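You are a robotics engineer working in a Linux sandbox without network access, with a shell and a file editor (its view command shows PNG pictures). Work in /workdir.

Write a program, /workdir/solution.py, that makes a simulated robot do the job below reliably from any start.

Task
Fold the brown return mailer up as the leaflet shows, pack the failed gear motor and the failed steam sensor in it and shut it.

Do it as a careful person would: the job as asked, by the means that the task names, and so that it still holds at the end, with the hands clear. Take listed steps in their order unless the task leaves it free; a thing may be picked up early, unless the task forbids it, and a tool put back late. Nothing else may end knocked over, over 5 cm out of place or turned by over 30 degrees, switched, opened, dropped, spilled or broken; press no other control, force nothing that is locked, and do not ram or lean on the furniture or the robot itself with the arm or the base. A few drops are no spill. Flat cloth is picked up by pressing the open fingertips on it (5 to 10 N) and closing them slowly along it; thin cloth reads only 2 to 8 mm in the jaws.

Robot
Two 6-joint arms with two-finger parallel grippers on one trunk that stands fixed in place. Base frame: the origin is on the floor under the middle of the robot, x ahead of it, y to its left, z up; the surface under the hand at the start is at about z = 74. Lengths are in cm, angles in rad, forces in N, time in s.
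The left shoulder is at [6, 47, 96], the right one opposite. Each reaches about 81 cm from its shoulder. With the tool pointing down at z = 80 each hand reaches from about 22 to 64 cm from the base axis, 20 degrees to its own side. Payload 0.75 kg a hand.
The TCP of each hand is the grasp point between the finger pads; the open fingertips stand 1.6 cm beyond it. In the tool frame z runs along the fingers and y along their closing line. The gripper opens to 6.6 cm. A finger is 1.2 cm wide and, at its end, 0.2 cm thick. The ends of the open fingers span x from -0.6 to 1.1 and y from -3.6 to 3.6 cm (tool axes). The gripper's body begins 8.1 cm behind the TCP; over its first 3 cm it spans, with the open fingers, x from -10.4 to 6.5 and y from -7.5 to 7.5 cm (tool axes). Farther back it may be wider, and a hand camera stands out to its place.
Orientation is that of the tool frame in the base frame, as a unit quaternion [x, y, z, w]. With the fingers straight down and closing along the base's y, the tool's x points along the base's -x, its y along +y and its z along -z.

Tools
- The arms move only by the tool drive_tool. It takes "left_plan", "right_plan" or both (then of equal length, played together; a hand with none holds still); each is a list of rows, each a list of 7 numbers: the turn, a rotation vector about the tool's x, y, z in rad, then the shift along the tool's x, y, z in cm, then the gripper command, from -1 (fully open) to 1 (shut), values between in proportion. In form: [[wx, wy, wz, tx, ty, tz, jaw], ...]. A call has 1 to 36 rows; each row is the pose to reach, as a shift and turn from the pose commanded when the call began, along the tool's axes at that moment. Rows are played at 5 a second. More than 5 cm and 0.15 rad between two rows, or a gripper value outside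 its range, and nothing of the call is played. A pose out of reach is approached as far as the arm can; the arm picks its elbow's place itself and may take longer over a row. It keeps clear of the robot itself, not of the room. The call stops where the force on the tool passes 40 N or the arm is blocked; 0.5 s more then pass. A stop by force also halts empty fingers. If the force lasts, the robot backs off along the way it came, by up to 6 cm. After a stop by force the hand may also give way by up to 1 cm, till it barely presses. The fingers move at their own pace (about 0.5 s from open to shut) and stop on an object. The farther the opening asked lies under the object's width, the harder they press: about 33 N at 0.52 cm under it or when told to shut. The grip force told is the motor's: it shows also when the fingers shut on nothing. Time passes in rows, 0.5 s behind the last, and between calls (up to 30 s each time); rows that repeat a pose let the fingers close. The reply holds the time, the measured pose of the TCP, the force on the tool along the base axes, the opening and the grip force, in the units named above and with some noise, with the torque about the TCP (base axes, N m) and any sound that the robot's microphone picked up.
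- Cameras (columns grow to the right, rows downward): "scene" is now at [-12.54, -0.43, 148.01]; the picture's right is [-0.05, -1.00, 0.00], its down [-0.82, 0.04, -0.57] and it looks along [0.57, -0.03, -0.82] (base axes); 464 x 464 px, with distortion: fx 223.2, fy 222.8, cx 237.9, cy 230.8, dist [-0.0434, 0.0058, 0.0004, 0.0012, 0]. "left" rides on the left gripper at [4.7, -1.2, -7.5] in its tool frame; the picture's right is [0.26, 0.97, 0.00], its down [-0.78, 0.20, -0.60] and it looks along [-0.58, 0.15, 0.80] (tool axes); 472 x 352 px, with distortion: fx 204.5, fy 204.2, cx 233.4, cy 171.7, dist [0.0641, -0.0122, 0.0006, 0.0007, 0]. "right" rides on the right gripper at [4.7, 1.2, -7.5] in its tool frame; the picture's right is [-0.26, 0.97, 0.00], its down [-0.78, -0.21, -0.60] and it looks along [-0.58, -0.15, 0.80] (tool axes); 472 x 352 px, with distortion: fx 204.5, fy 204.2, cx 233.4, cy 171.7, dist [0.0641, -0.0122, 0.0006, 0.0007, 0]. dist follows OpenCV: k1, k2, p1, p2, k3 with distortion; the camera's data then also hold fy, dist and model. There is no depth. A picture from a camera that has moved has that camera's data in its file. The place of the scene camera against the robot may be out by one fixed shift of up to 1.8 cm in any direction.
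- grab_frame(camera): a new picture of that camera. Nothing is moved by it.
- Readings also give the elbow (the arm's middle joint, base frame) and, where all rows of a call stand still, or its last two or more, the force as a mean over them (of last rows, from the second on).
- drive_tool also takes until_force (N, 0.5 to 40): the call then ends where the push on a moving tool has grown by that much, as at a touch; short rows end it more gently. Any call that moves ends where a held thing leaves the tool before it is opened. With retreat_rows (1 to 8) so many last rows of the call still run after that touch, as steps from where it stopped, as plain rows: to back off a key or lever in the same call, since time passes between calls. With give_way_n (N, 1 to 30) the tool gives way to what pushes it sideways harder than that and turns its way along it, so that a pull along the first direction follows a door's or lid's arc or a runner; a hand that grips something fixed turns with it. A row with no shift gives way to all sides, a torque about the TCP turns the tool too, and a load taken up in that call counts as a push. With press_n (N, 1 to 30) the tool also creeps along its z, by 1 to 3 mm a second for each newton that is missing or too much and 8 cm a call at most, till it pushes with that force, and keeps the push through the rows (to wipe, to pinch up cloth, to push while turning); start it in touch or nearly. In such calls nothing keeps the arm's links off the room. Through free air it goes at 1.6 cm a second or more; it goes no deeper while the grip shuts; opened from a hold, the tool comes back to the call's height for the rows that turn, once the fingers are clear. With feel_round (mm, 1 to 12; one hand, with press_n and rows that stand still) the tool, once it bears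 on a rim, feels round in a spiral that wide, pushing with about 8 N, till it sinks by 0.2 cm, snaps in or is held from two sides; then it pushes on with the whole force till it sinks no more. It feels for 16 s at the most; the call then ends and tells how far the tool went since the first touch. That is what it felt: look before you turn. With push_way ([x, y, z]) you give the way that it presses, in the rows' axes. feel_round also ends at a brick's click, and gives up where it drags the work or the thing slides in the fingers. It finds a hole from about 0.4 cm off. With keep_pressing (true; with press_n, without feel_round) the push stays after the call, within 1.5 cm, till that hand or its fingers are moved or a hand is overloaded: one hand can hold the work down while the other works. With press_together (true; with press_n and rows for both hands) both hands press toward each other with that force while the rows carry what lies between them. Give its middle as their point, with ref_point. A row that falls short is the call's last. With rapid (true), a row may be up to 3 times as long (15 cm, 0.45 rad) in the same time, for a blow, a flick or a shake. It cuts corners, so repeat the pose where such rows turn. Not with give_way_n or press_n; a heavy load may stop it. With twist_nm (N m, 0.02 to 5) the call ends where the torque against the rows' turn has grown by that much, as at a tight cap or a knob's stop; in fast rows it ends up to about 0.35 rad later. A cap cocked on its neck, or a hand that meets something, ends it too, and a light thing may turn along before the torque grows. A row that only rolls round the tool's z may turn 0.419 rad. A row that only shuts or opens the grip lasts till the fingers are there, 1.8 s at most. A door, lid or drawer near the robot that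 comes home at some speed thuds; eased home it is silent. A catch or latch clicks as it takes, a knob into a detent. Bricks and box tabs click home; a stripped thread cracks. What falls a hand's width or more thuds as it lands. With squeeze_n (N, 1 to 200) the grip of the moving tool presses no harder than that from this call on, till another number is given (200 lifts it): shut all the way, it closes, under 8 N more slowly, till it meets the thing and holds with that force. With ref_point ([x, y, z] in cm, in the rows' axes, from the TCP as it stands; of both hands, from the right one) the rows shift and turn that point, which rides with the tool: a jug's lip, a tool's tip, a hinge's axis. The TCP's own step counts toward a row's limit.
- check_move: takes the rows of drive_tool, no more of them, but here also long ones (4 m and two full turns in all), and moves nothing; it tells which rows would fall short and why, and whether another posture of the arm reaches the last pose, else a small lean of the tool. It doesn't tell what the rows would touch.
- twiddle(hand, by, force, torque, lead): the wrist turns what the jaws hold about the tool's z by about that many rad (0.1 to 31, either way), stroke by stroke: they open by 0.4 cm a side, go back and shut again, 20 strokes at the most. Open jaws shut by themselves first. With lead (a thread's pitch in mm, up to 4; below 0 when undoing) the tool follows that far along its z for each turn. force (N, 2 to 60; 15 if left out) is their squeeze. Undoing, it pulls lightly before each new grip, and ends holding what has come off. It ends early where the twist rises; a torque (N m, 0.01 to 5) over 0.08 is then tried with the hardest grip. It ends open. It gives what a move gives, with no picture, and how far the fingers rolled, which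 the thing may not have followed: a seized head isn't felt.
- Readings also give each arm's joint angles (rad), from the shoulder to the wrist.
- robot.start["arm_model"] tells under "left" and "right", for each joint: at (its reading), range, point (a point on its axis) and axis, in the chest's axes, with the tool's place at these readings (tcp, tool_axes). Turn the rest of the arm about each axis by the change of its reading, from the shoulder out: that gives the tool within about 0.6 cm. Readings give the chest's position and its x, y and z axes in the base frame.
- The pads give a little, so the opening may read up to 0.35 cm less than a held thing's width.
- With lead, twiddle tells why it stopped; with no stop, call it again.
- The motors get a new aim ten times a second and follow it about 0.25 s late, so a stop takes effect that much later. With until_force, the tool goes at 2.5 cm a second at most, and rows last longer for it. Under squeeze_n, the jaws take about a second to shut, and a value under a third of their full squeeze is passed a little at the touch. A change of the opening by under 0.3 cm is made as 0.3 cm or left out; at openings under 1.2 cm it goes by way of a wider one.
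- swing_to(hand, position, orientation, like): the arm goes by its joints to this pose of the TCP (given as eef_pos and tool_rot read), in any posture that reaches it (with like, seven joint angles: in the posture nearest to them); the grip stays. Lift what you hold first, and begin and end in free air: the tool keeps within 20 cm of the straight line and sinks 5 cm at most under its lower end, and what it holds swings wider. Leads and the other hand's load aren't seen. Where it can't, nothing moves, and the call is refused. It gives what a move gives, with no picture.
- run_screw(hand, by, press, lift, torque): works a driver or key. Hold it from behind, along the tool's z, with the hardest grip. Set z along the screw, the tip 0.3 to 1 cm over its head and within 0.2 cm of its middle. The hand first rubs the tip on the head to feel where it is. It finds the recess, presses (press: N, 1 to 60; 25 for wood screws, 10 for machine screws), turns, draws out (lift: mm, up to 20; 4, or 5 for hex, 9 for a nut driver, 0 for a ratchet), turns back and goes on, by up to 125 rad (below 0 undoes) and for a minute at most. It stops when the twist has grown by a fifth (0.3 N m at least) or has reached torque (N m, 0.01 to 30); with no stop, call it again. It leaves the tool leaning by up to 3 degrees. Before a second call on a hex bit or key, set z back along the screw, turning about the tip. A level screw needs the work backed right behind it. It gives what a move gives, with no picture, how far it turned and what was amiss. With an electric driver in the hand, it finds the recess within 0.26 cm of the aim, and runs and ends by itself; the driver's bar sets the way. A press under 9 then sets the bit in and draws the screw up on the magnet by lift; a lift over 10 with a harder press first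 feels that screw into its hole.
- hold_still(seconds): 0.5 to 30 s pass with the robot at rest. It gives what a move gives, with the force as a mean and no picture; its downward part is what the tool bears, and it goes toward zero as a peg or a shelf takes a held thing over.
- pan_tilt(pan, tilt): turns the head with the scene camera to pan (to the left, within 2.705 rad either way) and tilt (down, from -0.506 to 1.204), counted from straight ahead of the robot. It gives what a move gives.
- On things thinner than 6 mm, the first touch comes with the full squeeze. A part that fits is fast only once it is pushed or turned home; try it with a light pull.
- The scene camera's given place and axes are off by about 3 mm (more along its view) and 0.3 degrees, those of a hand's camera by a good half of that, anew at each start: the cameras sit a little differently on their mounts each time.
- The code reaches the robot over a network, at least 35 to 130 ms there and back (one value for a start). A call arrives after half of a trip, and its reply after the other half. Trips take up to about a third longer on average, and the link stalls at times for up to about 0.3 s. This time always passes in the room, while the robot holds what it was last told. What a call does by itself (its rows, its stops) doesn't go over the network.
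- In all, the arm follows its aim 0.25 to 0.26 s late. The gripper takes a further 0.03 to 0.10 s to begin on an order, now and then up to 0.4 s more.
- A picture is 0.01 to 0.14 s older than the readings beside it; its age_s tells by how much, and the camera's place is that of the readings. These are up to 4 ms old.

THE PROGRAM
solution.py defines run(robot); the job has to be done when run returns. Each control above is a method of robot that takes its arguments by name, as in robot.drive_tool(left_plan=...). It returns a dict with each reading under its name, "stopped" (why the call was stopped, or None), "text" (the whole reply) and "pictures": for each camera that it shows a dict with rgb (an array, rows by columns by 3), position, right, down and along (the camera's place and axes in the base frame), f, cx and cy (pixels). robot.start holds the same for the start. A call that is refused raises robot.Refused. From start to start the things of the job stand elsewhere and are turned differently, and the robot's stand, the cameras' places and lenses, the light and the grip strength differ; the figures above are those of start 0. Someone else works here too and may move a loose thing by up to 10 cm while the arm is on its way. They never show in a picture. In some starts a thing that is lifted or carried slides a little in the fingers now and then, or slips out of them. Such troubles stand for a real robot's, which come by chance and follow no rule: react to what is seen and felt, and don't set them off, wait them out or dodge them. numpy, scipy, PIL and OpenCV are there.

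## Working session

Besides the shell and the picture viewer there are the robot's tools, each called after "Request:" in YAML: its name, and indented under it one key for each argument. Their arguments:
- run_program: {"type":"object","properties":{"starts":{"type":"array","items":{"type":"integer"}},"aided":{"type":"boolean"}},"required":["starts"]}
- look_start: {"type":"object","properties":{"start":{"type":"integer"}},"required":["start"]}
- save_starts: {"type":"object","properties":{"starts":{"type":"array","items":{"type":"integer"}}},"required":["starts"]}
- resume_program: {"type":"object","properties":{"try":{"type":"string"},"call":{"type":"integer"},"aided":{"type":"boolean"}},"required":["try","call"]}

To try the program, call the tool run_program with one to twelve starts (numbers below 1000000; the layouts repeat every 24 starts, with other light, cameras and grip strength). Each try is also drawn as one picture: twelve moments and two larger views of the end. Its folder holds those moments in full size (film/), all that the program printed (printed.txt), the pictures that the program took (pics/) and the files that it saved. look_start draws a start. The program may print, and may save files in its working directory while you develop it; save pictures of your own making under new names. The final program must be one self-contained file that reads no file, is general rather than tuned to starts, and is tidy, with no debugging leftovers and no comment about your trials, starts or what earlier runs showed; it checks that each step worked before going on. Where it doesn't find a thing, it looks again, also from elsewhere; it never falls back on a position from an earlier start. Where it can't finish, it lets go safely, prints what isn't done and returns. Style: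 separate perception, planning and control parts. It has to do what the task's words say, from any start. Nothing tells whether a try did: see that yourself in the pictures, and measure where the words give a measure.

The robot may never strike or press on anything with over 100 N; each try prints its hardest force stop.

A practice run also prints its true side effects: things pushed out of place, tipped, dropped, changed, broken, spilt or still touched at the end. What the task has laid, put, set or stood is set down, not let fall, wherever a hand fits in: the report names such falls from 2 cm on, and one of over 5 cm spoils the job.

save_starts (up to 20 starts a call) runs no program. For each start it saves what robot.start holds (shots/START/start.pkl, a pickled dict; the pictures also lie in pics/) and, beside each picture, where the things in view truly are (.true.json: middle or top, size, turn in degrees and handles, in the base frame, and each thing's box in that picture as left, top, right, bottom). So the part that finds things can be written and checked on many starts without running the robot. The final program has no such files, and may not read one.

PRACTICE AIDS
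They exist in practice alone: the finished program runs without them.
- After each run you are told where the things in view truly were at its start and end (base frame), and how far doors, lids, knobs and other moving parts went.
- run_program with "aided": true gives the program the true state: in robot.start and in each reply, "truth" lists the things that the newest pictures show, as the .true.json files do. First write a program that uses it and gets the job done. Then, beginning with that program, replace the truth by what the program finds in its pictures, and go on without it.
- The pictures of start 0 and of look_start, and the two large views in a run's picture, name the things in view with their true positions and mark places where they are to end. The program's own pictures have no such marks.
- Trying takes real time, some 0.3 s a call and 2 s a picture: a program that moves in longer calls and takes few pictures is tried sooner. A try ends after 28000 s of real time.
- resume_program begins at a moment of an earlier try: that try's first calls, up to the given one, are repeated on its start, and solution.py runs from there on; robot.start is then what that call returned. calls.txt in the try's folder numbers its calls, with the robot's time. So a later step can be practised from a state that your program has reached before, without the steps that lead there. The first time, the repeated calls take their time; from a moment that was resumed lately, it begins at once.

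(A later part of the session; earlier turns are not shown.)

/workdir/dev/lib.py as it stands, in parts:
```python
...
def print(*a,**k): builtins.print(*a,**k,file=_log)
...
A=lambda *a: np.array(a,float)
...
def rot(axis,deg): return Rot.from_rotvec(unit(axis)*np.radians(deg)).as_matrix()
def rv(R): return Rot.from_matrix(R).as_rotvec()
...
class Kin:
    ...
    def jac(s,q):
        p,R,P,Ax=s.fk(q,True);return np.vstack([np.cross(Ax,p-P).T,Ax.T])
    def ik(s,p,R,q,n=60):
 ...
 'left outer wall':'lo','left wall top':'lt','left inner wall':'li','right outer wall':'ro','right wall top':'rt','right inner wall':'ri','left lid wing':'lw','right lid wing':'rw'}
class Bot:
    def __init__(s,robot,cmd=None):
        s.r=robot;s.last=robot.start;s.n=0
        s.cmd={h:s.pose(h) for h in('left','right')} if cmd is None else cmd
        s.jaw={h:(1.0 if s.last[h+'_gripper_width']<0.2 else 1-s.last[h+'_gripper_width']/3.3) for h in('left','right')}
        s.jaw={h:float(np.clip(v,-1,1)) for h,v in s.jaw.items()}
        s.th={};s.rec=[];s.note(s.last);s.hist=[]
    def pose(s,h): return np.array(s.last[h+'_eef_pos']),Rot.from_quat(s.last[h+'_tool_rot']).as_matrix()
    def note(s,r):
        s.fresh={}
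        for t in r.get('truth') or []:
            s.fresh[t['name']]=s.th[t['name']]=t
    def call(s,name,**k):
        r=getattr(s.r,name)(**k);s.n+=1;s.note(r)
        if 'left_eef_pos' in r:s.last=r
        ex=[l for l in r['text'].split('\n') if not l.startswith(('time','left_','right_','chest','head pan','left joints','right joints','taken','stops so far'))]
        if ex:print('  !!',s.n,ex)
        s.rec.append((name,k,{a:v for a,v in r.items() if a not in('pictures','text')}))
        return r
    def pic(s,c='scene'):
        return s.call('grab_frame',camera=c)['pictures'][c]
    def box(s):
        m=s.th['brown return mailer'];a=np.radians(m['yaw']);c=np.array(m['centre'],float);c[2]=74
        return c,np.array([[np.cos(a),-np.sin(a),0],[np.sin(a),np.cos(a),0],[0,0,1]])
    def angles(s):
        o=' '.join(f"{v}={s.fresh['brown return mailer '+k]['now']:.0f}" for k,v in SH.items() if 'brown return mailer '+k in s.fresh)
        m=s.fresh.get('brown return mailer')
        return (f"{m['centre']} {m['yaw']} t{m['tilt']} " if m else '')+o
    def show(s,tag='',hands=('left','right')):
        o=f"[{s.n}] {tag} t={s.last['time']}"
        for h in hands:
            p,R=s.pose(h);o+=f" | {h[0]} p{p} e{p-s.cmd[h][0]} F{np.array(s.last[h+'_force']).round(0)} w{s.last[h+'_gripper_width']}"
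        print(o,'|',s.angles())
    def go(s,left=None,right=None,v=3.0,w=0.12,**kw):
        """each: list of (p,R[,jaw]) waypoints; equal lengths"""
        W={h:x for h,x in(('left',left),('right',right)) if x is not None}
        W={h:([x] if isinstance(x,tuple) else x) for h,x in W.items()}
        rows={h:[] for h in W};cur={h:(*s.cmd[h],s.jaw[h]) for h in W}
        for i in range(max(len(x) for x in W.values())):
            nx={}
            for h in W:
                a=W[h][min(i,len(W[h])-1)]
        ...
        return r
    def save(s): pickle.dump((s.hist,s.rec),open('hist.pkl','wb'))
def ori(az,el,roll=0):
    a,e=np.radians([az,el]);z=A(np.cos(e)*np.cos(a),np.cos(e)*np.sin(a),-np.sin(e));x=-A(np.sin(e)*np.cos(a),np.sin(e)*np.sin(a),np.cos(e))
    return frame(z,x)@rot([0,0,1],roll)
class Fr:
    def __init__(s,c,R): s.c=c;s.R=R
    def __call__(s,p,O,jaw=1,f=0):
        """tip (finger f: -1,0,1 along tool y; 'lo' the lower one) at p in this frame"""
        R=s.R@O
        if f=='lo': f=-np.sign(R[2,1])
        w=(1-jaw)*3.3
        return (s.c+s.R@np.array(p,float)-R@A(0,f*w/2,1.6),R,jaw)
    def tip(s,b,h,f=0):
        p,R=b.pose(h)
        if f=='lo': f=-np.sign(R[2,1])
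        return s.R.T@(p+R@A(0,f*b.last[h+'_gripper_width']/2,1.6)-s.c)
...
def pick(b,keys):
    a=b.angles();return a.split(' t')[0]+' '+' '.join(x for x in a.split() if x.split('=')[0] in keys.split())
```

Request:
run_program:
  starts: [23,1]

```text
start 23: the program ran to its end; ended at 36 s after 23 calls; force stops 1, the hardest at 40 N; side effects: none; picture: runs/012_start23/film.png
truly, at the start (base frame, cm): brown return mailer middle [35.1, -1.9, 74.1], turned -82.0 degrees; failed gear motor middle [39.5, 29.3, 74.9], turned -104.0 degrees; brown return mailer inside top [35.5, -1.9, 74.3], turned -82.0 degrees; failed steam sensor middle [30.6, -28.9, 74.9], turned -89.0 degrees; brown return mailer right inner wall middle [37.6, -19.4, 74.1], turned to -0.0 degrees (shut 90.0, open 0.0); brown return mailer right wall top middle [37.2, -16.2, 74.1], turned to -0.0 degrees (shut 90.0, open 0.0); brown return mailer right outer wall middle [36.7, -13.0, 74.1], turned to -0.0 degrees (shut 90.0, open 0.0); brown return mailer right front ear middle [29.0, -13.0, 74.1], turned to -0.0 degrees (shut 90.0, open 0.0); brown return mailer right back ear middle [44.1, -10.8, 74.1], turned to 0.0 degrees (shut 90.0, open 0.0); brown return mailer left inner wall middle [32.6, 15.5, 74.1], turned to -0.0 degrees (shut 90.0, open 0.0); brown return mailer left wall top middle [33.0, 12.4, 74.1], turned to -0.0 degrees (shut 90.0, open 0.0); brown return mailer left outer wall middle [33.5, 9.2, 74.1], turned to -0.0 degrees (shut 90.0, open 0.0); brown return mailer left front ear middle [26.1, 7.0, 74.1], turned to -0.0 degrees (shut 90.0, open 0.0); brown return mailer left back ear middle [41.2, 9.2, 74.1], turned to 0.0 degrees (shut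 90.0, open 0.0); brown return mailer right lid wing middle [51.7, -8.9, 74.1], turned to 0.0 degrees (shut 90.0, open 0.0); brown return mailer front wall middle [27.4, -3.0, 74.1], turned to 0.0 degrees (shut 90.0, open 0.0)
truly, at the end (base frame, cm): brown return mailer middle [35.0, -2.0, 74.2], turned -82.0 degrees; failed gear motor middle [39.5, 29.3, 74.9], turned -104.0 degrees; brown return mailer inside top [35.4, -1.9, 74.3], turned -82.0 degrees; failed steam sensor middle [30.6, -28.9, 74.9], turned -89.0 degrees; brown return mailer left back ear middle [41.2, 9.1, 74.2], turned to 0.1 degrees (shut 90.0, open 0.0); brown return mailer right outer wall middle [36.6, -13.1, 74.2], turned to 0.1 degrees (shut 90.0, open 0.0); brown return mailer left outer wall middle [33.5, 9.2, 74.2], turned to 0.1 degrees (shut 90.0, open 0.0); brown return mailer left wall top middle [33.0, 12.4, 74.2], turned to 0.1 degrees (shut 90.0, open 0.0); brown return mailer right back ear middle [44.0, -10.9, 74.2], turned to 0.1 degrees (shut 90.0, open 0.0); brown return mailer right wall top middle [37.0, -16.3, 74.2], turned to -0.0 degrees (shut 90.0, open 0.0); brown return mailer left inner wall middle [32.6, 15.5, 74.2], turned to -0.0 degrees (shut 90.0, open 0.0); brown return mailer right front ear middle [28.9, -13.0, 74.2], turned to 0.0 degrees (shut 90.0, open 0.0); brown return mailer back wall middle [42.8, -0.9, 74.2], turned to -0.0 degrees (shut 90.0, open 0.0); brown return mailer right inner wall middle [37.5, -19.4, 74.2], turned to -0.0 degrees (shut 90.0, open 0.0); brown return mailer left lid wing middle [49.0, 9.4, 74.2], turned to -0.0 degrees (shut 90.0, open 0.0); brown return mailer front wall middle [27.3, -3.0, 74.2], turned to 0.0 degrees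 (shut 90.0, open 0.0)
truly, parts that move: brown return mailer right inner wall turns from 90 (shut) to 0 (open) degrees: -0 at the start, -0 to -0 on the way, -0 at the end; brown return mailer right wall top turns from 90 (shut) to 0 (open) degrees: -0 at the start, -0 to -0 on the way, -0 at the end; brown return mailer right outer wall turns from 90 (shut) to 0 (open) degrees: -0 at the start, -0 to 0.1 on the way, 0.1 at the end; brown return mailer right front ear turns from 90 (shut) to 0 (open) degrees: -0 at the start, -0 to -0 on the way, 0 at the end; brown return mailer right back ear turns from 90 (shut) to 0 (open) degrees: 0 at the start, 0 to 0.1 on the way, 0.1 at the end; brown return mailer left inner wall turns from 90 (shut) to 0 (open) degrees: -0 at the start, -0 to -0 on the way, -0 at the end; brown return mailer left wall top turns from 90 (shut) to 0 (open) degrees: -0 at the start, -0 to 0.1 on the way, 0.1 at the end; brown return mailer left outer wall turns from 90 (shut) to 0 (open) degrees: -0 at the start, -0 to 0.1 on the way, 0.1 at the end

start 1: the program ran to its end; ended at 35 s after 23 calls; force stops 4, the hardest at 44 N; side effects: wr box is still touched; picture: runs/012_start1/film.png
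truly, at the start (base frame, cm): brown return mailer middle [35.2, -6.2, 74.1], turned -109.0 degrees; failed gear motor middle [36.1, 24.7, 74.9], turned -3.0 degrees; brown return mailer inside top [35.6, -6.4, 74.3], turned -109.0 degrees; failed steam sensor middle [37.8, -33.8, 74.9], turned 15.0 degrees; brown return mailer left front ear middle [31.3, 5.8, 74.1], turned to -0.0 degrees (shut 90.0, open 0.0); brown return mailer left wall top middle [39.9, 7.5, 74.1], turned to -0.0 degrees (shut 90.0, open 0.0); brown return mailer left inner wall middle [40.9, 10.4, 74.1], turned to -0.0 degrees (shut 90.0, open 0.0); brown return mailer left outer wall middle [38.9, 4.4, 74.1], turned to -0.0 degrees (shut 90.0, open 0.0); brown return mailer front wall middle [27.9, -3.7, 74.1], turned to 0.0 degrees (shut 90.0, open 0.0); brown return mailer right wall top middle [30.5, -19.9, 74.1], turned to -0.0 degrees (shut 90.0, open 0.0); brown return mailer right outer wall middle [31.5, -16.9, 74.1], turned to -0.0 degrees (shut 90.0, open 0.0); brown return mailer left back ear middle [45.7, 0.8, 74.1], turned to 0.0 degrees (shut 90.0, open 0.0); brown return mailer right inner wall middle [29.5, -22.9, 74.1], turned to -0.0 degrees (shut 90.0, open 0.0); brown return mailer right front ear middle [24.7, -13.3, 74.1], turned to -0.0 degrees (shut 90.0, open 0.0); brown return mailer right back ear middle [39.1, -18.3, 74.1], turned to 0.0 degrees (shut 90.0, open 0.0); brown return mailer back wall middle [42.6, -8.8, 74.1], turned to -0.0 degrees (shut 90.0, open 0.0)
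truly, at the end (base frame, cm): brown return mailer middle [35.1, -6.4, 74.1], turned -109.0 degrees; failed gear motor middle [36.1, 24.7, 74.9], turned -3.0 degrees; brown return mailer inside top [35.5, -6.5, 74.3], turned -109.0 degrees; failed steam sensor middle [37.8, -33.8, 74.9], turned 15.0 degrees; brown return mailer left inner wall middle [40.8, 10.3, 74.2], turned to 0.3 degrees (shut 90.0, open 0.0); brown return mailer left wall top middle [39.8, 7.3, 74.2], turned to -0.4 degrees (shut 90.0, open 0.0); brown return mailer left outer wall middle [38.7, 4.2, 74.2], turned to 0.1 degrees (shut 90.0, open 0.0); brown return mailer back wall middle [42.5, -8.9, 74.2], turned to 0.0 degrees (shut 90.0, open 0.0); brown return mailer left front ear middle [31.1, 5.7, 74.2], turned to 0.0 degrees (shut 90.0, open 0.0); brown return mailer front wall middle [27.7, -3.9, 74.2], turned to 0.1 degrees (shut 90.0, open 0.0); brown return mailer right outer wall middle [31.4, -17.0, 74.2], turned to 0.1 degrees (shut 90.0, open 0.0); brown return mailer right back ear middle [39.0, -18.4, 74.2], turned to 0.0 degrees (shut 90.0, open 0.0); brown return mailer left back ear middle [45.6, 0.7, 74.2], turned to 0.0 degrees (shut 90.0, open 0.0); brown return mailer right front ear middle [24.6, -13.5, 74.2], turned to 0.0 degrees (shut 90.0, open 0.0); brown return mailer right wall top middle [30.4, -20.1, 74.2], turned to -0.0 degrees (shut 90.0, open 0.0); brown return mailer lid middle [49.7, -11.4, 74.2], turned to -0.0 degrees (shut 90.0, open 0.0)
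truly, parts that move: brown return mailer left front ear turns from 90 (shut) to 0 (open) degrees: -0 at the start, -0 to -0 on the way, 0 at the end; brown return mailer left wall top turns from 90 (shut) to 0 (open) degrees: -0 at the start, -0.9 to -0 on the way, -0.4 at the end; brown return mailer left inner wall turns from 90 (shut) to 0 (open) degrees: -0 at the start, -0 to 0.8 on the way, 0.3 at the end; brown return mailer left outer wall turns from 90 (shut) to 0 (open) degrees: -0 at the start, -0 to 0.1 on the way, 0.1 at the end; brown return mailer front wall turns from 90 (shut) to 0 (open) degrees: 0 at the start, 0 to 0.1 on the way, 0.1 at the end; brown return mailer right wall top turns from 90 (shut) to 0 (open) degrees: -0 at the start, -0 to -0 on the way, -0 at the end; brown return mailer right outer wall turns from 90 (shut) to 0 (open) degrees: -0 at the start, -0 to 0.2 on the way, 0.1 at the end; brown return mailer left back ear turns from 90 (shut) to 0 (open) degrees: 0 at the start, 0 to 0 on the way, 0 at the end
```

```bash
cd /workdir; cat > tmp/kp.py <<'E'
import sys;sys.path.insert(0,'/workdir/dev')
from lib import *;import glob
for run in sorted(glob.glob('runs/012*')):
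    hist,rec=pickle.load(open(run+'/hist.pkl','rb'));am=pickle.load(open(run+'/am.pkl','rb'))
    for h in('left','right'):
        K=Kin(am[h]);D=[];T=[];M=[];qp=None
        for n,cmd,jaw in hist:
            r=rec[n-1][2]
            if r['stopped']:break
            q=np.array(r[h+'_joint angles'])[Kin.J]
            qc,e=K.ik(*cmd[h],q);J=K.jac(q);J[:3]/=100
            D.append(qc-q);T.append(-J.T@np.r_[r[h+'_force'],r[h+'_wrist_torque']])
            M.append(np.zeros(6) if qp is None else q-qp);qp=q
        D=np.array(D)*1e3;T=np.array(T);M=np.array(M);S=np.sign(M[1:11])
        print(run[5:],h,len(D))
        for j in range(6):
            a=np.polyfit(S[:,j],D[1:11,j],1);t=np.polyfit(S[:,j],T[1:11,j],1);k=np.polyfit(D[12:,j],T[12:,j],1)
            print(f'  j{j} lag {a[0]:5.1f} off {a[1]:5.1f} sd {np.std(D[1:11,j]-np.polyval(a,S[:,j])):4.1f}| fric {t[0]:5.2f} off {t[1]:5.2f} kp {1e3*t[0]/a[0]:6.0f}| contact kp {k[0]*1e3:6.0f} res {np.std(T[12:,j]-np.polyval(k,D[12:,j])):.2f} range {np.ptp(D[12:,j]):.0f}')
E
python3 tmp/kp.py; cut -c1-190 runs/012_start23/log.txt
```

```text
012_start1 left 13
  j0 lag   1.0 off  -1.0 sd  2.5| fric  0.06 off  0.02 kp     61| contact kp   -144 res 0.00 range 0
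  j1 lag  11.5 off   0.7 sd  3.2| fric  1.37 off -0.15 kp    120| contact kp     69 res 0.00 range 0
  j2 lag   7.5 off  -1.0 sd  3.7| fric  1.10 off  0.25 kp    146| contact kp    172 res 0.00 range 0
  j3 lag   4.0 off -10.4 sd  3.9| fric  0.02 off -0.01 kp      6| contact kp     99 res 0.00 range 0
  j4 lag   3.4 off  -2.5 sd  3.3| fric  0.16 off  0.13 kp     48| contact kp     36 res 0.00 range 0
  j5 lag   2.3 off   4.5 sd  4.5| fric  0.01 off  0.01 kp      6| contact kp     -4 res 0.00 range 0
012_start1 right 13
  j0 lag   2.0 off   0.0 sd  2.3| fric  0.11 off  0.05 kp     57| contact kp      6 res 0.00 range 0
  j1 lag  11.3 off  -2.1 sd  1.6| fric  1.11 off -0.16 kp     98| contact kp    125 res 0.00 range 0
  j2 lag   6.4 off   1.9 sd  1.5| fric  0.82 off  0.10 kp    129| contact kp    463 res 0.00 range 0
  j3 lag  -0.4 off  -0.8 sd  5.1| fric  0.03 off  0.03 kp    -72| contact kp      2 res 0.00 range 0
  j4 lag   4.5 off  -3.2 sd  1.7| fric  0.09 off  0.14 kp     20| contact kp     61 res 0.00 range 0
  j5 lag   1.8 off  -0.4 sd  5.7| fric  0.00 off  0.02 kp      1| contact kp      0 res 0.00 range 0
012_start23 left 19
  j0 lag   1.5 off  -0.3 sd  2.4| fric  0.23 off -0.02 kp    149| contact kp     60 res 0.22 range 19
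  j1 lag   9.9 off  -2.5 sd  3.2| fric  1.41 off -0.45 kp    143| contact kp    115 res 0.94 range 22
  j2 lag   9.0 off   0.1 sd  1.5| fric  1.05 off -0.14 kp    117| contact kp    227 res 0.69 range 29
  j3 lag   1.9 off  -5.9 sd  4.1| fric  0.08 off  0.04 kp     42| contact kp     37 res 0.23 range 23
  j4 lag   4.7 off  -4.0 sd  2.0| fric  0.17 off  0.06 kp     35| contact kp    121 res 0.53 range 8
  j5 lag   1.3 off   3.3 sd  4.9| fric  0.02 off  0.02 kp     19| contact kp      2 res 0.07 range 25
012_start23 right 19
  j0 lag   1.2 off  -2.0 sd  3.4| fric  0.08 off  0.06 kp     63| contact kp     65 res 0.31 range 20
  j1 lag  11.1 off   1.3 sd  2.9| fric  1.17 off -0.24 kp    105| contact kp    123 res 0.45 range 22
  j2 lag   7.0 off  -1.5 sd  3.2| fric  0.82 off  0.06 kp    117| contact kp    235 res 0.51 range 31
  j3 lag   2.6 off   0.3 sd  2.8| fric  0.07 off  0.02 kp     27| contact kp     99 res 0.29 range 7
  j4 lag   4.0 off  -2.3 sd  2.5| fric  0.10 off  0.11 kp     26| contact kp    191 res 0.52 range 9
  j5 lag   0.8 off  -1.2 sd  6.5| fric  0.01 off  0.01 kp     17| contact kp      6 res 0.09 range 11
[13]  t=24.0 | l p[37.8   8.73 75.84] e[-0.04 -0.17  0.83] F[-5.  6. 12.] w0.0 | r p[37.98 -8.76 76.35] e[0.14 0.14 1.34] F[-10. -12.  21.] w0.0 | 
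[14]  t=25.2 | l p[38.    8.53 75.79] e[ 0.16 -0.37  1.48] F[-11.  13.  23.] w0.0 | r p[38.16 -8.56 76.31] e[0.32 0.34 2.  ] F[-14. -16.  28.] w0.0 | 
[15]  t=26.4 | l p[38.28  8.2  75.79] e[ 0.44 -0.2   1.48] F[-10.  15.  22.] w0.0 | r p[38.44 -8.23 76.32] e[0.6  0.17 2.01] F[-14. -16.  27.] w0.0 | 
[16]  t=27.6 | l p[38.26  8.16 75.82] e[ 0.42 -1.24  1.51] F[ 0. -1. 14.] w0.0 | r p[38.46 -8.19 76.34] e[0.62 1.21 2.03] F[-1. -0. 17.] w0.0 | 
[17]  t=28.8 | l p[38.33  8.15 75.79] e[-0.21 -0.75  1.48] F[-12.  12.  22.] w0.0 | r p[38.55 -8.11 76.31] e[0.01 0.79 2.  ] F[-16. -16.  28.] w0.0 | 
[18]  t=30.0 | l p[38.29  8.07 75.83] e[ 1.15 -0.83  1.52] F[ 6. -6.  9.] w0.0 | r p[38.52 -8.11 76.35] e[1.38 0.79 2.04] F[ 5.  3. 13.] w0.0 | 
[19]  t=31.2 | l p[38.33  8.07 75.79] e[ 0.49 -0.83  1.98] F[-8.  8. 21.] w0.0 | r p[38.57 -8.1  76.32] e[0.73 0.8  2.51] F[-11. -10.  26.] w0.0 | 
  !! 20 ['stopped in row 2 (right hand): the force on the tool passed its limit at 40 N (the readings are from after the stop); the commanded pose is now the measured one']
[20]  t=32.2 | l p[38.5   7.79 75.86] e[0. 0. 0.] F[ 6. -3. -0.] w0.0 | r p[38.89 -7.84 76.41] e[0. 0. 0.] F[ 4.  4. -2.] w0.0 | 
[21]  t=33.6 | l p[38.11  8.3  75.87] e[ 0.87 -1.2   2.06] F[ 8. -8. 10.] w0.0 | r p[38.57 -8.2  76.36] e[1.33 1.3  2.55] F[ 7.  9. 13.] w0.0 | 
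[22]  t=34.8 | l p[38.02  8.47 75.89] e[ 0.18 -0.43  1.08] F[-0. -1.  8.] w0.0 | r p[38.43 -8.34 76.39] e[0.59 0.56 1.58] F[ 0.  2. 10.] w0.0 | 
[23]  t=36.0 | l p[37.64  9.22 76.55] e[-0.2   0.32 -0.76] F[ 5. -4. -6.] w0.0 | r p[37.53 -9.15 76.59] e[-0.31 -0.25 -0.72] F[ 5.  5. -6.] w0.0 | /workdir/tmp/kp.py:17: RankWarning: Polyfit may be poorly conditioned
  a=np.polyfit(S[:,j],D[1:11,j],1);t=np.polyfit(S[:,j],T[1:11,j],1);k=np.polyfit(D[12:,j],T[12:,j],1)
/workdir/tmp/kp.py:17: RankWarning: Polyfit may be poorly conditioned
  a=np.polyfit(S[:,j],D[1:11,j],1);t=np.polyfit(S[:,j],T[1:11,j],1);k=np.polyfit(D[12:,j],T[12:,j],1)
/workdir/tmp/kp.py:17: RankWarning: Polyfit may be poorly conditioned
  a=np.polyfit(S[:,j],D[1:11,j],1);t=np.polyfit(S[:,j],T[1:11,j],1);k=np.polyfit(D[12:,j],T[12:,j],1)
/workdir/tmp/kp.py:17: RankWarning: Polyfit may be poorly conditioned
  a=np.polyfit(S[:,j],D[1:11,j],1);t=np.polyfit(S[:,j],T[1:11,j],1);k=np.polyfit(D[12:,j],T[12:,j],1)
/workdir/tmp/kp.py:17: RankWarning: Polyfit may be poorly conditioned
  a=np.polyfit(S[:,j],D[1:11,j],1);t=np.polyfit(S[:,j],T[1:11,j],1);k=np.polyfit(D[12:,j],T[12:,j],1)
/workdir/tmp/kp.py:17: RankWarning: Polyfit may be poorly conditioned
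  a=np.polyfit(S[:,j],D[1:11,j],1);t=np.polyfit(S[:,j],T[1:11,j],1);k=np.polyfit(D[12:,j],T[12:,j],1)
/workdir/tmp/kp.py:17: RankWarning: Polyfit may be poorly conditioned
  a=np.polyfit(S[:,j],D[1:11,j],1);t=np.polyfit(S[:,j],T[1:11,j],1);k=np.polyfit(D[12:,j],T[12:,j],1)
/workdir/tmp/kp.py:17: RankWarning: Polyfit may be poorly conditioned
  a=np.polyfit(S[:,j],D[1:11,j],1);t=np.polyfit(S[:,j],T[1:11,j],1);k=np.polyfit(D[12:,j],T[12:,j],1)
/workdir/tmp/kp.py:17: RankWarning: Polyfit may be poorly conditioned
  a=np.polyfit(S[:,j],D[1:11,j],1);t=np.polyfit(S[:,j],T[1:11,j],1);k=np.polyfit(D[12:,j],T[12:,j],1)
/workdir/tmp/kp.py:17: RankWarning: Polyfit may be poorly conditioned
  a=np.polyfit(S[:,j],D[1:11,j],1);t=np.polyfit(S[:,j],T[1:11,j],1);k=np.polyfit(D[12:,j],T[12:,j],1)
/workdir/tmp/kp.py:17: RankWarning: Polyfit may be poorly conditioned
  a=np.polyfit(S[:,j],D[1:11,j],1);t=np.polyfit(S[:,j],T[1:11,j],1);k=np.polyfit(D[12:,j],T[12:,j],1)
/workdir/tmp/kp.py:17: RankWarning: Polyfit may be poorly conditioned
  a=np.polyfit(S[:,j],D[1:11,j],1);t=np.polyfit(S[:,j],T[1:11,j],1);k=np.polyfit(D[12:,j],T[12:,j],1)
```

```bash
cd /workdir; cat > tmp/kp.py <<'E'
import sys;sys.path.insert(0,'/workdir/dev')
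from lib import *;import glob
from scipy.optimize import least_squares
data=[]
for run,st in (('012_start23',23),('012_start1',1),('007_start23',23),('011_start2',2),('010_start2',2)):
    hist,rec=pickle.load(open(f'runs/{run}/hist.pkl','rb'));am=pickle.load(open(f'shots/{st}/start.pkl','rb'))['arm_model']
    for h in('left','right'):
        K=Kin(am[h]);prev=None
        for n,cmd,jaw in hist:
            r=rec[n-1][2]
            if r['stopped']:break
            if h+'_plan' not in rec[n-1][1]:continue
            q=np.array(r[h+'_joint angles'])[Kin.J]
            qc,e=K.ik(*cmd[h],q);J=K.jac(q);J[:3]/=100
            data.append((run+h,qc-q,J,np.array(r[h+'_force']),np.array(r[h+'_wrist_torque'])))
print(len(data))
for name in('pinv','full','dls'):
  for L in ((0,) if name!='dls' else (0.03,0.1,0.3)):
    X=[];Y=[]
    for k,D,J,F,T in data:
        if name=='pinv':M=np.linalg.pinv(J[:3].T)
        elif name=='full':M=np.linalg.inv(J.T)[:3]
        else: M=(np.linalg.solve(J@J.T+np.diag([0,0,0,1,1,1])*L,J))[:3]
        X.append(-M*D);Y.append(F)
    X=np.vstack(X);Y=np.concatenate(Y);k=np.linalg.lstsq(X,Y,rcond=None)[0]
    print(name,L,k,np.std(X@k-Y),np.std(Y))
for k,D,J,F,T in data[12:19]+data[31:38]: print((D*1e3).round(0),F,T,-J[:3].T@F)
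E
python3 tmp/kp.py 2>/dev/null
```

```text
130
pinv 0 [     79.92     151.76     178.51     140.44     152.27 -234470.1 ] 2.7724509438714624 6.7437605711033495
full 0 [ 68.54 154.48 105.45   2.39   7.63  -0.74] 3.278045705736444 6.7437605711033495
dls 0.03 [ 67.86 156.08 113.21  17.8   13.99  -9.4 ] 3.254951457872853 6.7437605711033495
dls 0.1 [ 68.3  158.07 122.81  38.2   32.6  -10.4 ] 3.2150117786327206 6.7437605711033495
dls 0.3 [ 68.1  158.64 136.63  96.05 103.16  28.55] 3.119124056644533 6.7437605711033495
[-1. 20. -5.  3. -6. -7.] [-4.9  6.  11.6] [ 0.06  0.14 -0.12] [ 0.03  4.18 -0.02 -0.01 -0.79  0.  ]
[ -1.  32.  -4.  12.  -9. -20.] [-10.9  13.2  22.8] [0.23 0.1  0.  ] [ 0.03  7.87 -0.78  0.09 -1.68  0.  ]
[  6.  30.  -1.   7. -11. -15.] [-10.2  14.9  21.7] [ 0.03  0.25 -0.11] [ 0.85  7.3  -1.23  0.18 -1.37  0.  ]
[-12.  18.  21.  -1.  -5. -11.] [ 0.2 -1.1 13.7] [ 0.   -0.02 -0.06] [-0.28  7.02  4.05 -0.64 -0.58  0.  ]
[-11.  32.  -4.  -3.  -9.  -8.] [-12.5  12.4  22.4] [0.16 0.01 0.17] [-0.84  7.66 -1.03  0.09 -2.05  0.  ]
[  6.  16.  24. -10.  -6.   5.] [ 6.2 -6.   8.9] [-0.21  0.07 -0.17] [ 0.48  6.2   5.9  -0.87  0.18 -0.  ]
[ -5.  38.   2. -10.  -4.  -3.] [-8.1  7.6 21.4] [ 0.1  -0.01  0.16] [-0.7   8.47  1.32 -0.24 -1.58  0.  ]
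[  1.  31.  -7.  23.  -8. -26.] [-10.1 -12.1  20.6] [-0.2   0.14  0.02] [ 0.    7.08 -0.78  0.08 -1.55  0.  ]
[  2.  44.  -6.  21.  -9. -28.] [-13.8 -16.5  28.3] [-0.16  0.21  0.1 ] [ 0.    9.85 -0.93  0.1  -2.1   0.  ]
[ 10.  43.  -5.  21. -12. -24.] [-13.5 -16.4  27.2] [-0.11  0.3   0.07] [ 0.1   9.48 -1.01  0.11 -2.01  0.  ]
[ -8.  31.  20.  19.  -6. -27.] [-1.4 -0.1 17.2] [-0.07 -0.02  0.03] [-0.51  8.39  4.26 -0.68 -0.85  0.  ]
[-10.  42.  -3.  18. -11. -23.] [-16.3 -15.7  27.7] [-0.26  0.04 -0.16] [-1.24  9.43 -1.5   0.13 -2.65  0.  ]
[  7.  28.  24.  17.  -3. -17.] [ 4.9  3.1 13.2] [0.1  0.06 0.2 ] [ 0.9   7.75  5.92 -0.85  0.12 -0.  ]
[ -1.  50.   3.  16.  -3. -23.] [-11.1 -10.5  26.4] [-0.18 -0.02 -0.24] [-0.9  10.25  1.12 -0.23 -2.01  0.  ]
```

```bash
cd /workdir; python3 - <<'E'
s=open('dev/lib.py').read()
a=s.index("    def go(s,left");b=s.index("    def save(s)")
new='''    def sync(s,h):
        s.cmd[h]=s.pose(h);s.des[h]=(*s.pose(h),s.jaw[h],np.zeros(3));s.q[h]=np.array(s.last[h+'_joint angles'])[Kin.J];s.lag[h]=np.zeros(6)
    def go(s,left=None,right=None,v=3.0,w=0.12,**kw):
        """each: list of (p,R[,jaw[,F]]) waypoints"""
        W={h:x for h,x in(('left',left),('right',right)) if x is not None}
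        W={h:([x] if isinstance(x,tuple) else x) for h,x in W.items()}
        rows={h:[] for h in W};cur={h:s.des[h] for h in W}
        for i in range(max(len(x) for x in W.values())):
            nx={}
            for h in W:
                a=W[h][min(i,len(W[h])-1)]
                nx[h]=(cur[h][0] if a[0] is None else np.array(a[0],float),cur[h][1] if a[1] is None else a[1],a[2] if len(a)>2 and a[2] is not None else cur[h][2],np.array(a[3],float) if len(a)>3 else np.zeros(3))
            n=max(1,max(int(np.ceil(max(np.linalg.norm(nx[h][0]-cur[h][0])/v,np.linalg.norm(rv(cur[h][1].T@nx[h][1]))/w))) for h in W))
            for h in W:
                d=rv(cur[h][1].T@nx[h][1]);K=s.K[h]
                for k in range(1,n+1):
                    p=cur[h][0]+(nx[h][0]-cur[h][0])*k/n;R=cur[h][1]@Rot.from_rotvec(d*k/n).as_matrix();F=cur[h][3]+(nx[h][3]-cur[h][3])*k/n
                    q,e=K.ik(p,R,s.q[h])
                    if e>0.3: print('  IK',h,p,e,q)
                    s.lag[h]=np.clip(s.lag[h]+3*(q-s.q[h]),-LAG,LAG);s.q[h]=q
                    J=K.jac(q);dx=J@(s.lag[h]+(J[:3].T@F/100+J[3:].T@np.cross(R@A(0,0,0.016),F))/KP)
                    rows[h].append((p+dx[:3],Rot.from_rotvec(dx[3:]).as_matrix()@R,nx[h][2]))
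            cur=nx
        N=len(next(iter(rows.values())))
        for h in W: s.des[h]=cur[h]
        for a in range(0,N,36):
            k={}
            for h in W:
                p0,R0=s.cmd[h]
                k[h+'_plan']=[[*map(float,rv(R0.T@R)),*map(float,R0.T@(p-p0)),float(j)] for p,R,j in rows[h][a:a+36]]
            r=s.call('drive_tool',**k,**kw)
            for h in W:
                p,R,j=rows[h][a:a+36][-1];s.cmd[h]=(p,R);s.jaw[h]=j
                if any(x.startswith(h+' hand out of reach') for x in r): s.sync(h)
            s.hist.append((s.n,dict(s.cmd),dict(s.jaw),dict(s.des)))
            if r['stopped']:
                for h in s.cmd: s.sync(h)
                break
        return r
'''
s=s[:a]+new+s[b:]
s=s.replace("s.note(s.last);s.hist=[]","s.note(s.last);s.hist=[]\n        am=robot.start.get('arm_model') or pickle.load(open('/workdir/shots/23/start.pkl','rb'))['arm_model']\n        s.K={h:Kin(am[h]) for h in s.cmd};s.des={};s.q={};s.lag={}\n        for h in s.K: s.sync(h)")
s=s.replace("class Bot:","KP=A(60,240,210,30,100,15);LAG=A(1.5,11,7.5,2,4,1)*1e-3\nclass Bot:")
s=s.replace("e{p-s.cmd[h][0]}","e{p-s.des[h][0]}")
s=s.replace("def __call__(s,p,O,jaw=1,f=0):","def __call__(s,p,O,jaw=1,f=0,F=(0,0,0)):").replace("R@A(0,f*w/2,1.6),R,jaw)","R@A(0,f*w/2,1.6),R,jaw,s.R@A(*F))")
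open('dev/lib.py','w').write(s)
E
cat > solution.py <<'E'
import sys,time; sys.path.insert(0,'/workdir/dev')
from lib import *
def run(robot):
    b=Bot(robot);F=Fr(*b.box());t0=time.time()
    OL=rot([1,0,0],15)@ori(0,65);OR=ori(180,42)
    def sh(t): print(b.n,t,'L',F.tip(b,'left','lo'),F.R.T@np.round(b.last['left_force']),'R',F.tip(b,'right'),F.R.T@np.round(b.last['right_force']),pick(b,'F'))
    L=lambda p,f=(0,0,0):F(p,OL,-1,'lo',f);X=-3
    b.go(left=L([X,-12,12]),right=F([0,1,12],OR,-1))
    b.go(left=L([X,-12,2]),right=F([0,1,2],OR,-1));sh('');b.pic()
    def arc(a,r,f=0):
        u=A(0,-np.cos(np.radians(a)),np.sin(np.radians(a)));return L(A(X,-4.9,z+0.1)+r*u,-f*u)
    b.go(left=L([X,-12,0],[0,0,-3]),right=F([0,1,1],OR,-1,0,[0,0,-15]));sh('down')
    z=F.tip(b,'left','lo')[2]
    b.go(left=L([X,-10.5,z]),v=0.7);sh('')
    y=F.tip(b,'left','lo')[1]
    b.go(left=L([X,y,z],[0,8,0]));sh('press')
    r0=-4.9-F.tip(b,'left','lo')[1]
    for a in (5,10,20,30,45):
        b.go(left=arc(a,r0,8));sh(a)
    b.pic('left')
    b.go(left=arc(45,8));sh('release')
    b.call('hold_still',seconds=2);sh('2s')
    b.pic();sh('')
    if b.fresh['brown return mailer front wall']['now']<10:return
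    for top in (70,90,110,130,150):
        b.go(left=[L([X,-13,1.5]),arc(5,4)]+[arc(a,4) for a in range(20,top+1,10)],v=2);sh(top)
        if top==110:b.pic('left')
        b.go(left=[arc(a,4) for a in range(top,9,-20)]+[L([X,-13,1.5])],v=2);sh('back')
    b.pic();b.call('hold_still',seconds=5);sh('5s');print(time.time()-t0);b.save()
E
```

```text
(no output)
```

Request:
run_program:
  starts: [2]
  aided: true

```text
start 2: the program ran to its end; ended at 17 s after 15 calls; force stops 0; side effects: wr box is still touched; picture: runs/013_start2/film.png
truly, at the start (base frame, cm): brown return mailer middle [39.8, -1.9, 74.1], turned -121.0 degrees; failed gear motor middle [48.8, 31.7, 74.9], turned 27.0 degrees; brown return mailer inside top [40.2, -2.1, 74.3], turned -121.0 degrees; failed steam sensor middle [36.8, -23.9, 74.9], turned -167.0 degrees; brown return mailer right inner wall middle [30.7, -17.0, 74.1], turned to -0.0 degrees (shut 90.0, open 0.0); brown return mailer right wall top middle [32.3, -14.3, 74.1], turned to -0.0 degrees (shut 90.0, open 0.0); brown return mailer right back ear middle [41.2, -14.5, 74.1], turned to 0.0 degrees (shut 90.0, open 0.0); brown return mailer right outer wall middle [34.0, -11.5, 74.1], turned to -0.0 degrees (shut 90.0, open 0.0); brown return mailer right lid wing middle [48.2, -17.9, 74.1], turned to 0.0 degrees (shut 90.0, open 0.0); brown return mailer right front ear middle [28.1, -6.6, 74.1], turned to -0.0 degrees (shut 90.0, open 0.0); brown return mailer back wall middle [46.5, -5.9, 74.1], turned to -0.0 degrees (shut 90.0, open 0.0); brown return mailer lid middle [53.1, -9.9, 74.1], turned to -0.0 degrees (shut 90.0, open 0.0); brown return mailer front wall middle [33.2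, 2.1, 74.1], turned to 0.0 degrees (shut 90.0, open 0.0); brown return mailer left front ear middle [38.5, 10.7, 74.1], turned to -0.0 degrees (shut 90.0, open 0.0); brown return mailer tuck flap middle [59.3, -13.6, 74.1], turned to -0.0 degrees (shut 90.0, open 0.0); brown return mailer left back ear middle [51.6, 2.8, 74.1], turned to 0.0 degrees (shut 90.0, open 0.0)
truly, at the end (base frame, cm): brown return mailer middle [39.8, -1.9, 74.1], turned -121.0 degrees; failed gear motor middle [48.8, 31.7, 74.9], turned 27.0 degrees; brown return mailer inside top [40.2, -2.1, 74.3], turned -121.0 degrees; failed steam sensor middle [36.8, -23.9, 74.9], turned -167.0 degrees; brown return mailer back wall middle [46.5, -6.0, 74.1], turned to 0.0 degrees (shut 90.0, open 0.0); brown return mailer front wall middle [33.2, 2.1, 74.1], turned to 0.0 degrees (shut 90.0, open 0.0); brown return mailer right outer wall middle [34.0, -11.5, 74.1], turned to 0.0 degrees (shut 90.0, open 0.0); brown return mailer left front ear middle [38.5, 10.7, 74.2], turned to 0.0 degrees (shut 90.0, open 0.0); brown return mailer right back ear middle [41.2, -14.5, 74.1], turned to 0.0 degrees (shut 90.0, open 0.0); brown return mailer right front ear middle [28.1, -6.6, 74.2], turned to 0.0 degrees (shut 90.0, open 0.0); brown return mailer left outer wall middle [45.7, 7.7, 74.1], turned to 0.0 degrees (shut 90.0, open 0.0); brown return mailer right wall top middle [32.3, -14.3, 74.2], turned to -0.0 degrees (shut 90.0, open 0.0); brown return mailer left back ear middle [51.6, 2.8, 74.1], turned to 0.0 degrees (shut 90.0, open 0.0); brown return mailer lid middle [53.1, -9.9, 74.2], turned to -0.0 degrees (shut 90.0, open 0.0); brown return mailer left wall top middle [47.3, 10.5,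 74.2], turned to -0.0 degrees (shut 90.0, open 0.0); brown return mailer right lid wing middle [48.2, -17.9, 74.2], turned to 0.0 degrees (shut 90.0, open 0.0)
truly, parts that move: brown return mailer right inner wall turns from 90 (shut) to 0 (open) degrees: -0 at the start, -0 to -0 on the way, -0 at the end; brown return mailer right wall top turns from 90 (shut) to 0 (open) degrees: -0 at the start, -0 to -0 on the way, -0 at the end; brown return mailer right back ear turns from 90 (shut) to 0 (open) degrees: 0 at the start, 0 to 0 on the way, 0 at the end; brown return mailer right outer wall turns from 90 (shut) to 0 (open) degrees: -0 at the start, -0 to -0 on the way, 0 at the end; brown return mailer right lid wing turns from 90 (shut) to 0 (open) degrees: 0 at the start, 0 to 0 on the way, 0 at the end; brown return mailer right front ear turns from 90 (shut) to 0 (open) degrees: -0 at the start, -0 to -0 on the way, 0 at the end; brown return mailer back wall turns from 90 (shut) to 0 (open) degrees: -0 at the start, -0 to -0 on the way, 0 at the end; brown return mailer lid turns from 90 (shut) to 0 (open) degrees: -0 at the start, -0 to -0 on the way, -0 at the end
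```

```bash
cd /workdir; cut -c1-170 runs/013*/log.txt
```

```text
2  L [ -3.14 -11.98   1.9 ] [1.2  1.89 2.  ] R [0.03 1.05 1.91] [ 4.97 -0.51  4.  ] [39.8, -1.9, 74.1] -121.0 F=0
4 down L [ -3.14 -12.     0.12] [-3.42 -7.89 16.  ] R [-0.38  1.21  1.34] [ 4.12 -1.03 25.  ] [39.8, -1.9, 74.1] -121.0 F=0
5  L [ -2.84 -10.81   0.09] [ -3.42 -13.72   8.  ] R [-0.4   1.21  1.35] [ 3.6  -0.17 25.  ] [39.8, -1.9, 74.1] -121.0 F=0
6 press L [ -2.81 -10.74   0.09] [ 0.86 -5.32  2.  ] R [-0.41  1.21  1.35] [ 4.97 -0.51 25.  ] [39.8, -1.9, 74.1] -121.0 F=0
7 5 L [ -2.82 -10.77   0.26] [ 3.95 -4.63 -6.  ] R [-0.42  1.21  1.35] [ 3.09  0.69 23.  ] [39.8, -1.9, 74.1] -121.0 F=2
8 10 L [ -2.85 -10.76   0.57] [ 1.89 -7.03 -7.  ] R [-0.44  1.21  1.35] [ 3.6  -0.17 23.  ] [39.8, -1.9, 74.1] -121.0 F=5
9 20 L [ -3.31 -10.04   1.7 ] [ 0.86  0.52 -6.  ] R [-0.45  1.22  1.36] [ 3.26 -1.54 25.  ] [39.8, -1.9, 74.1] -121.0 F=0
10 30 L [-4.29 -9.    2.64] [ 0.  0. -5.] R [-0.47  1.22  1.36] [ 2.74 -0.68 23.  ] [39.8, -1.9, 74.1] -121.0 F=0
11 45 L [-4.09 -8.65  3.46] [-0.34 -1.37 -4.  ] R [-0.47  1.21  1.36] [ 3.6  -0.17 24.  ] [39.8, -1.9, 74.1] -121.0 F=0
13 release L [ -3.01 -10.72   5.39] [ 1.71  6.86 -4.  ] R [-0.47  1.21  1.36] [ 2.74 -0.68 25.  ] [39.8, -1.9, 74.1] -121.0 F=0
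14 2s L [ -3.01 -10.74   5.41] [ 1.71  6.86 -4.  ] R [-0.5   1.21  1.36] [ 2.74 -0.68 23.  ] [39.8, -1.9, 74.1] -121.0 F=0
15  L [ -3.01 -10.74   5.41] [ 1.71  6.86 -4.  ] R [-0.5   1.21  1.36] [ 2.74 -0.68 23.  ] [39.8, -1.9, 74.1] -121.0 F=0
```

```bash
cd /workdir; sed -i "s/\['now'\]:.0f}/['now']:.1f}/" dev/lib.py; cat > solution.py <<'E'
import sys,time; sys.path.insert(0,'/workdir/dev')
from lib import *
def run(robot):
    b=Bot(robot);F=Fr(*b.box());t0=time.time()
    OR=ori(180,42)
    def sh(t): print(b.n,t,'L',F.tip(b,'left','lo'),F.R.T@np.round(b.last['left_force']),pick(b,'F'))
    L=lambda p,f=(0,0,0):F(p,OL,-1,'lo',f);X=-3
    OL=rot([1,0,0],15)@ori(0,65)
    b.go(left=L([X,-12,12]),right=F([0,1,12],OR,-1))
    b.go(left=L([X,-12,2]),right=F([0,1,2],OR,-1));b.go(right=F([0,1,1.2],OR,-1,0,[0,0,-15]));sh('');b.pic()
    def arc(a,r,f=0):
        u=A(0,-np.cos(np.radians(a)),np.sin(np.radians(a)));return L(A(X,-4.9,z)+r*u,-f*u)
    for OL,f in ((rot([1,0,0],15)@ori(0,65),16),(rot([1,0,0],25)@ori(0,80),16),(rot([1,0,0],35)@ori(0,80),12)):
        b.go(left=L([X,-12,2]))
        b.go(left=L([X,-12,0.2],[0,0,-3]));sh('down')
        z=F.tip(b,'left','lo')[2]
        b.go(left=L([X,-10.8,z]),v=0.7);sh('')
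        y=F.tip(b,'left','lo')[1]
        b.go(left=L([X,y,z],[0,f,0]));sh('press')
        r0=-4.9-F.tip(b,'left','lo')[1];b.pic('left')
        for a in (4,8,12,16,20,30,45):
            b.go(left=arc(a,r0,f));sh(a)
            if a>8 and b.fresh['brown return mailer front wall']['now']<2:break
        b.go(left=arc(a,8));sh('release')
        if b.fresh['brown return mailer front wall']['now']>10:break
    b.pic();sh('')
    if b.fresh['brown return mailer front wall']['now']<10:return
    for top in (70,90,110,130,150):
        b.go(left=[L([X,-13,1.5]),arc(8,4)]+[arc(a,4) for a in range(20,top+1,10)],v=2);sh(top)
        if top==110:b.pic('left')
        b.go(left=[arc(a,4) for a in range(top,9,-20)]+[L([X,-13,1.5])],v=2);sh('back')
    b.pic();b.call('hold_still',seconds=5);sh('5s');print(time.time()-t0);b.save()
E
```

```text
(no output)
```

Request:
run_program:
  starts: [2]
  aided: true

```text
start 2: the program crashed; ended at 13 s after 13 calls; force stops 0; side effects: wr box is still touched; picture: runs/014_start2/film.png
truly, at the start (base frame, cm): brown return mailer middle [39.8, -1.9, 74.1], turned -121.0 degrees; failed gear motor middle [48.8, 31.7, 74.9], turned 27.0 degrees; brown return mailer inside top [40.2, -2.1, 74.3], turned -121.0 degrees; failed steam sensor middle [36.8, -23.9, 74.9], turned -167.0 degrees; brown return mailer right inner wall middle [30.7, -17.0, 74.1], turned to -0.0 degrees (shut 90.0, open 0.0); brown return mailer right wall top middle [32.3, -14.3, 74.1], turned to -0.0 degrees (shut 90.0, open 0.0); brown return mailer right back ear middle [41.2, -14.5, 74.1], turned to 0.0 degrees (shut 90.0, open 0.0); brown return mailer right outer wall middle [34.0, -11.5, 74.1], turned to -0.0 degrees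 (shut 90.0, open 0.0); brown return mailer right lid wing middle [48.2, -17.9, 74.1], turned to 0.0 degrees (shut 90.0, open 0.0); brown return mailer right front ear middle [28.1, -6.6, 74.1], turned to -0.0 degrees (shut 90.0, open 0.0); brown return mailer back wall middle [46.5, -5.9, 74.1], turned to -0.0 degrees (shut 90.0, open 0.0); brown return mailer lid middle [53.1, -9.9, 74.1], turned to -0.0 degrees (shut 90.0, open 0.0); brown return mailer front wall middle [33.2, 2.1, 74.1], turned to 0.0 degrees (shut 90.0, open 0.0); brown return mailer left front ear middle [38.5, 10.7, 74.1], turned to -0.0 degrees (shut 90.0, open 0.0); brown return mailer tuck flap middle [59.3, -13.6, 74.1], turned to -0.0 degrees (shut 90.0, open 0.0); brown return mailer left back ear middle [51.6, 2.8, 74.1], turned to 0.0 degrees (shut 90.0, open 0.0)
truly, at the end (base frame, cm): brown return mailer middle [40.3, -2.2, 74.1], turned -123.0 degrees; failed gear motor middle [48.8, 31.7, 74.9], turned 27.0 degrees; brown return mailer inside top [40.7, -2.5, 74.3], turned -123.0 degrees; failed steam sensor middle [36.8, -23.9, 74.9], turned -167.0 degrees; brown return mailer left front ear middle [39.5, 10.4, 74.2], turned to 0.3 degrees (shut 90.0, open 0.0); brown return mailer back wall middle [46.9, -6.5, 74.2], turned to 0.1 degrees (shut 90.0, open 0.0); brown return mailer front wall middle [33.8, 2.0, 74.1], turned to 0.0 degrees (shut 90.0, open 0.0); brown return mailer left outer wall middle [46.5, 7.2, 74.2], turned to 0.2 degrees (shut 90.0, open 0.0); brown return mailer right outer wall middle [34.2, -11.7, 74.2], turned to 0.9 degrees (shut 90.0, open 0.0); brown return mailer left wall top middle [48.3, 9.9, 74.2], turned to -0.1 degrees (shut 90.0, open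 0.0); brown return mailer right back ear middle [41.2, -14.9, 74.2], turned to 0.0 degrees (shut 90.0, open 0.0); brown return mailer right front ear middle [28.4, -6.5, 74.2], turned to 0.0 degrees (shut 90.0, open 0.0); brown return mailer right wall top middle [32.4, -14.4, 74.2], turned to -0.1 degrees (shut 90.0, open 0.0); brown return mailer left inner wall middle [50.0, 12.5, 74.2], turned to -0.0 degrees (shut 90.0, open 0.0); brown return mailer left back ear middle [52.3, 2.1, 74.2], turned to 0.3 degrees (shut 90.0, open 0.0); brown return mailer lid middle [53.3, -10.7, 74.2], turned to -0.1 degrees (shut 90.0, open 0.0)
truly, parts that move: brown return mailer right inner wall turns from 90 (shut) to 0 (open) degrees: -0 at the start, -0 to -0 on the way, -0 at the end; brown return mailer right wall top turns from 90 (shut) to 0 (open) degrees: -0 at the start, -0.1 to -0 on the way, -0.1 at the end; brown return mailer right back ear turns from 90 (shut) to 0 (open) degrees: 0 at the start, 0 to 0 on the way, 0 at the end; brown return mailer right outer wall turns from 90 (shut) to 0 (open) degrees: -0 at the start, -0 to 1 on the way, 0.9 at the end; brown return mailer right lid wing turns from 90 (shut) to 0 (open) degrees: 0 at the start, 0 to 0 on the way, 0 at the end; brown return mailer right front ear turns from 90 (shut) to 0 (open) degrees: -0 at the start, -0 to -0 on the way, 0 at the end; brown return mailer back wall turns from 90 (shut) to 0 (open) degrees: -0 at the start, -0 to 0.1 on the way, 0.1 at the end; brown return mailer lid turns from 90 (shut) to 0 (open) degrees: -0 at the start, -0.1 to -0 on the way, -0.1 at the end
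Traceback (most recent call last):
  File "solution.py", line 24, in run
    b.go(left=arc(a,8));sh('release')
    ~~~~^^^^^^^^^^^^^^^
  File "/workdir/dev/lib.py", line 118, in go
    r=s.call('drive_tool',**k,**kw)
  File "/workdir/dev/lib.py", line 68, in call
    r=getattr(s.r,name)(**k);s.n+=1;s.note(r)
Refused: row 1 steps farther than a row can; nothing moved
```

```bash
cd /workdir; cut -c1-170 runs/014*/log.txt; cd dev; python3 mont.py 014 3 1.2 00[1-9] 01 02 03 04 05
```

```text
3  L [ -3.14 -11.96   1.79] [-0.52  0.86  2.  ] [39.8, -1.9, 74.1] -121.0 F=0.0
6 down L [ -3.26 -12.2    0.11] [ -5.48 -10.29  15.  ] [39.8, -1.9, 74.1] -121.0 F=0.0
7  L [ -2.95 -11.1    0.1 ] [ -3.59 -11.49   9.  ] [39.8, -1.9, 74.1] -121.0 F=0.0
8 press L [ -3.06 -10.28   0.21] [ 1.21 -9.77 -2.  ] [40.2, -2.1, 74.1] -122.0 F=0.2
10 4 L [-5.48 -6.98  1.53] [-0.85 -6.35  2.  ] [40.3, -2.2, 74.1] -123.0 F=0.0
11 8 L [-5.32 -7.14  1.59] [ 0.52 -0.86 -4.  ] [40.3, -2.2, 74.1] -123.0 F=0.0
12 12 L [-5.33 -7.12  1.71] [ 0.  0. -5.] [40.3, -2.2, 74.1] -123.0 F=0.0
```

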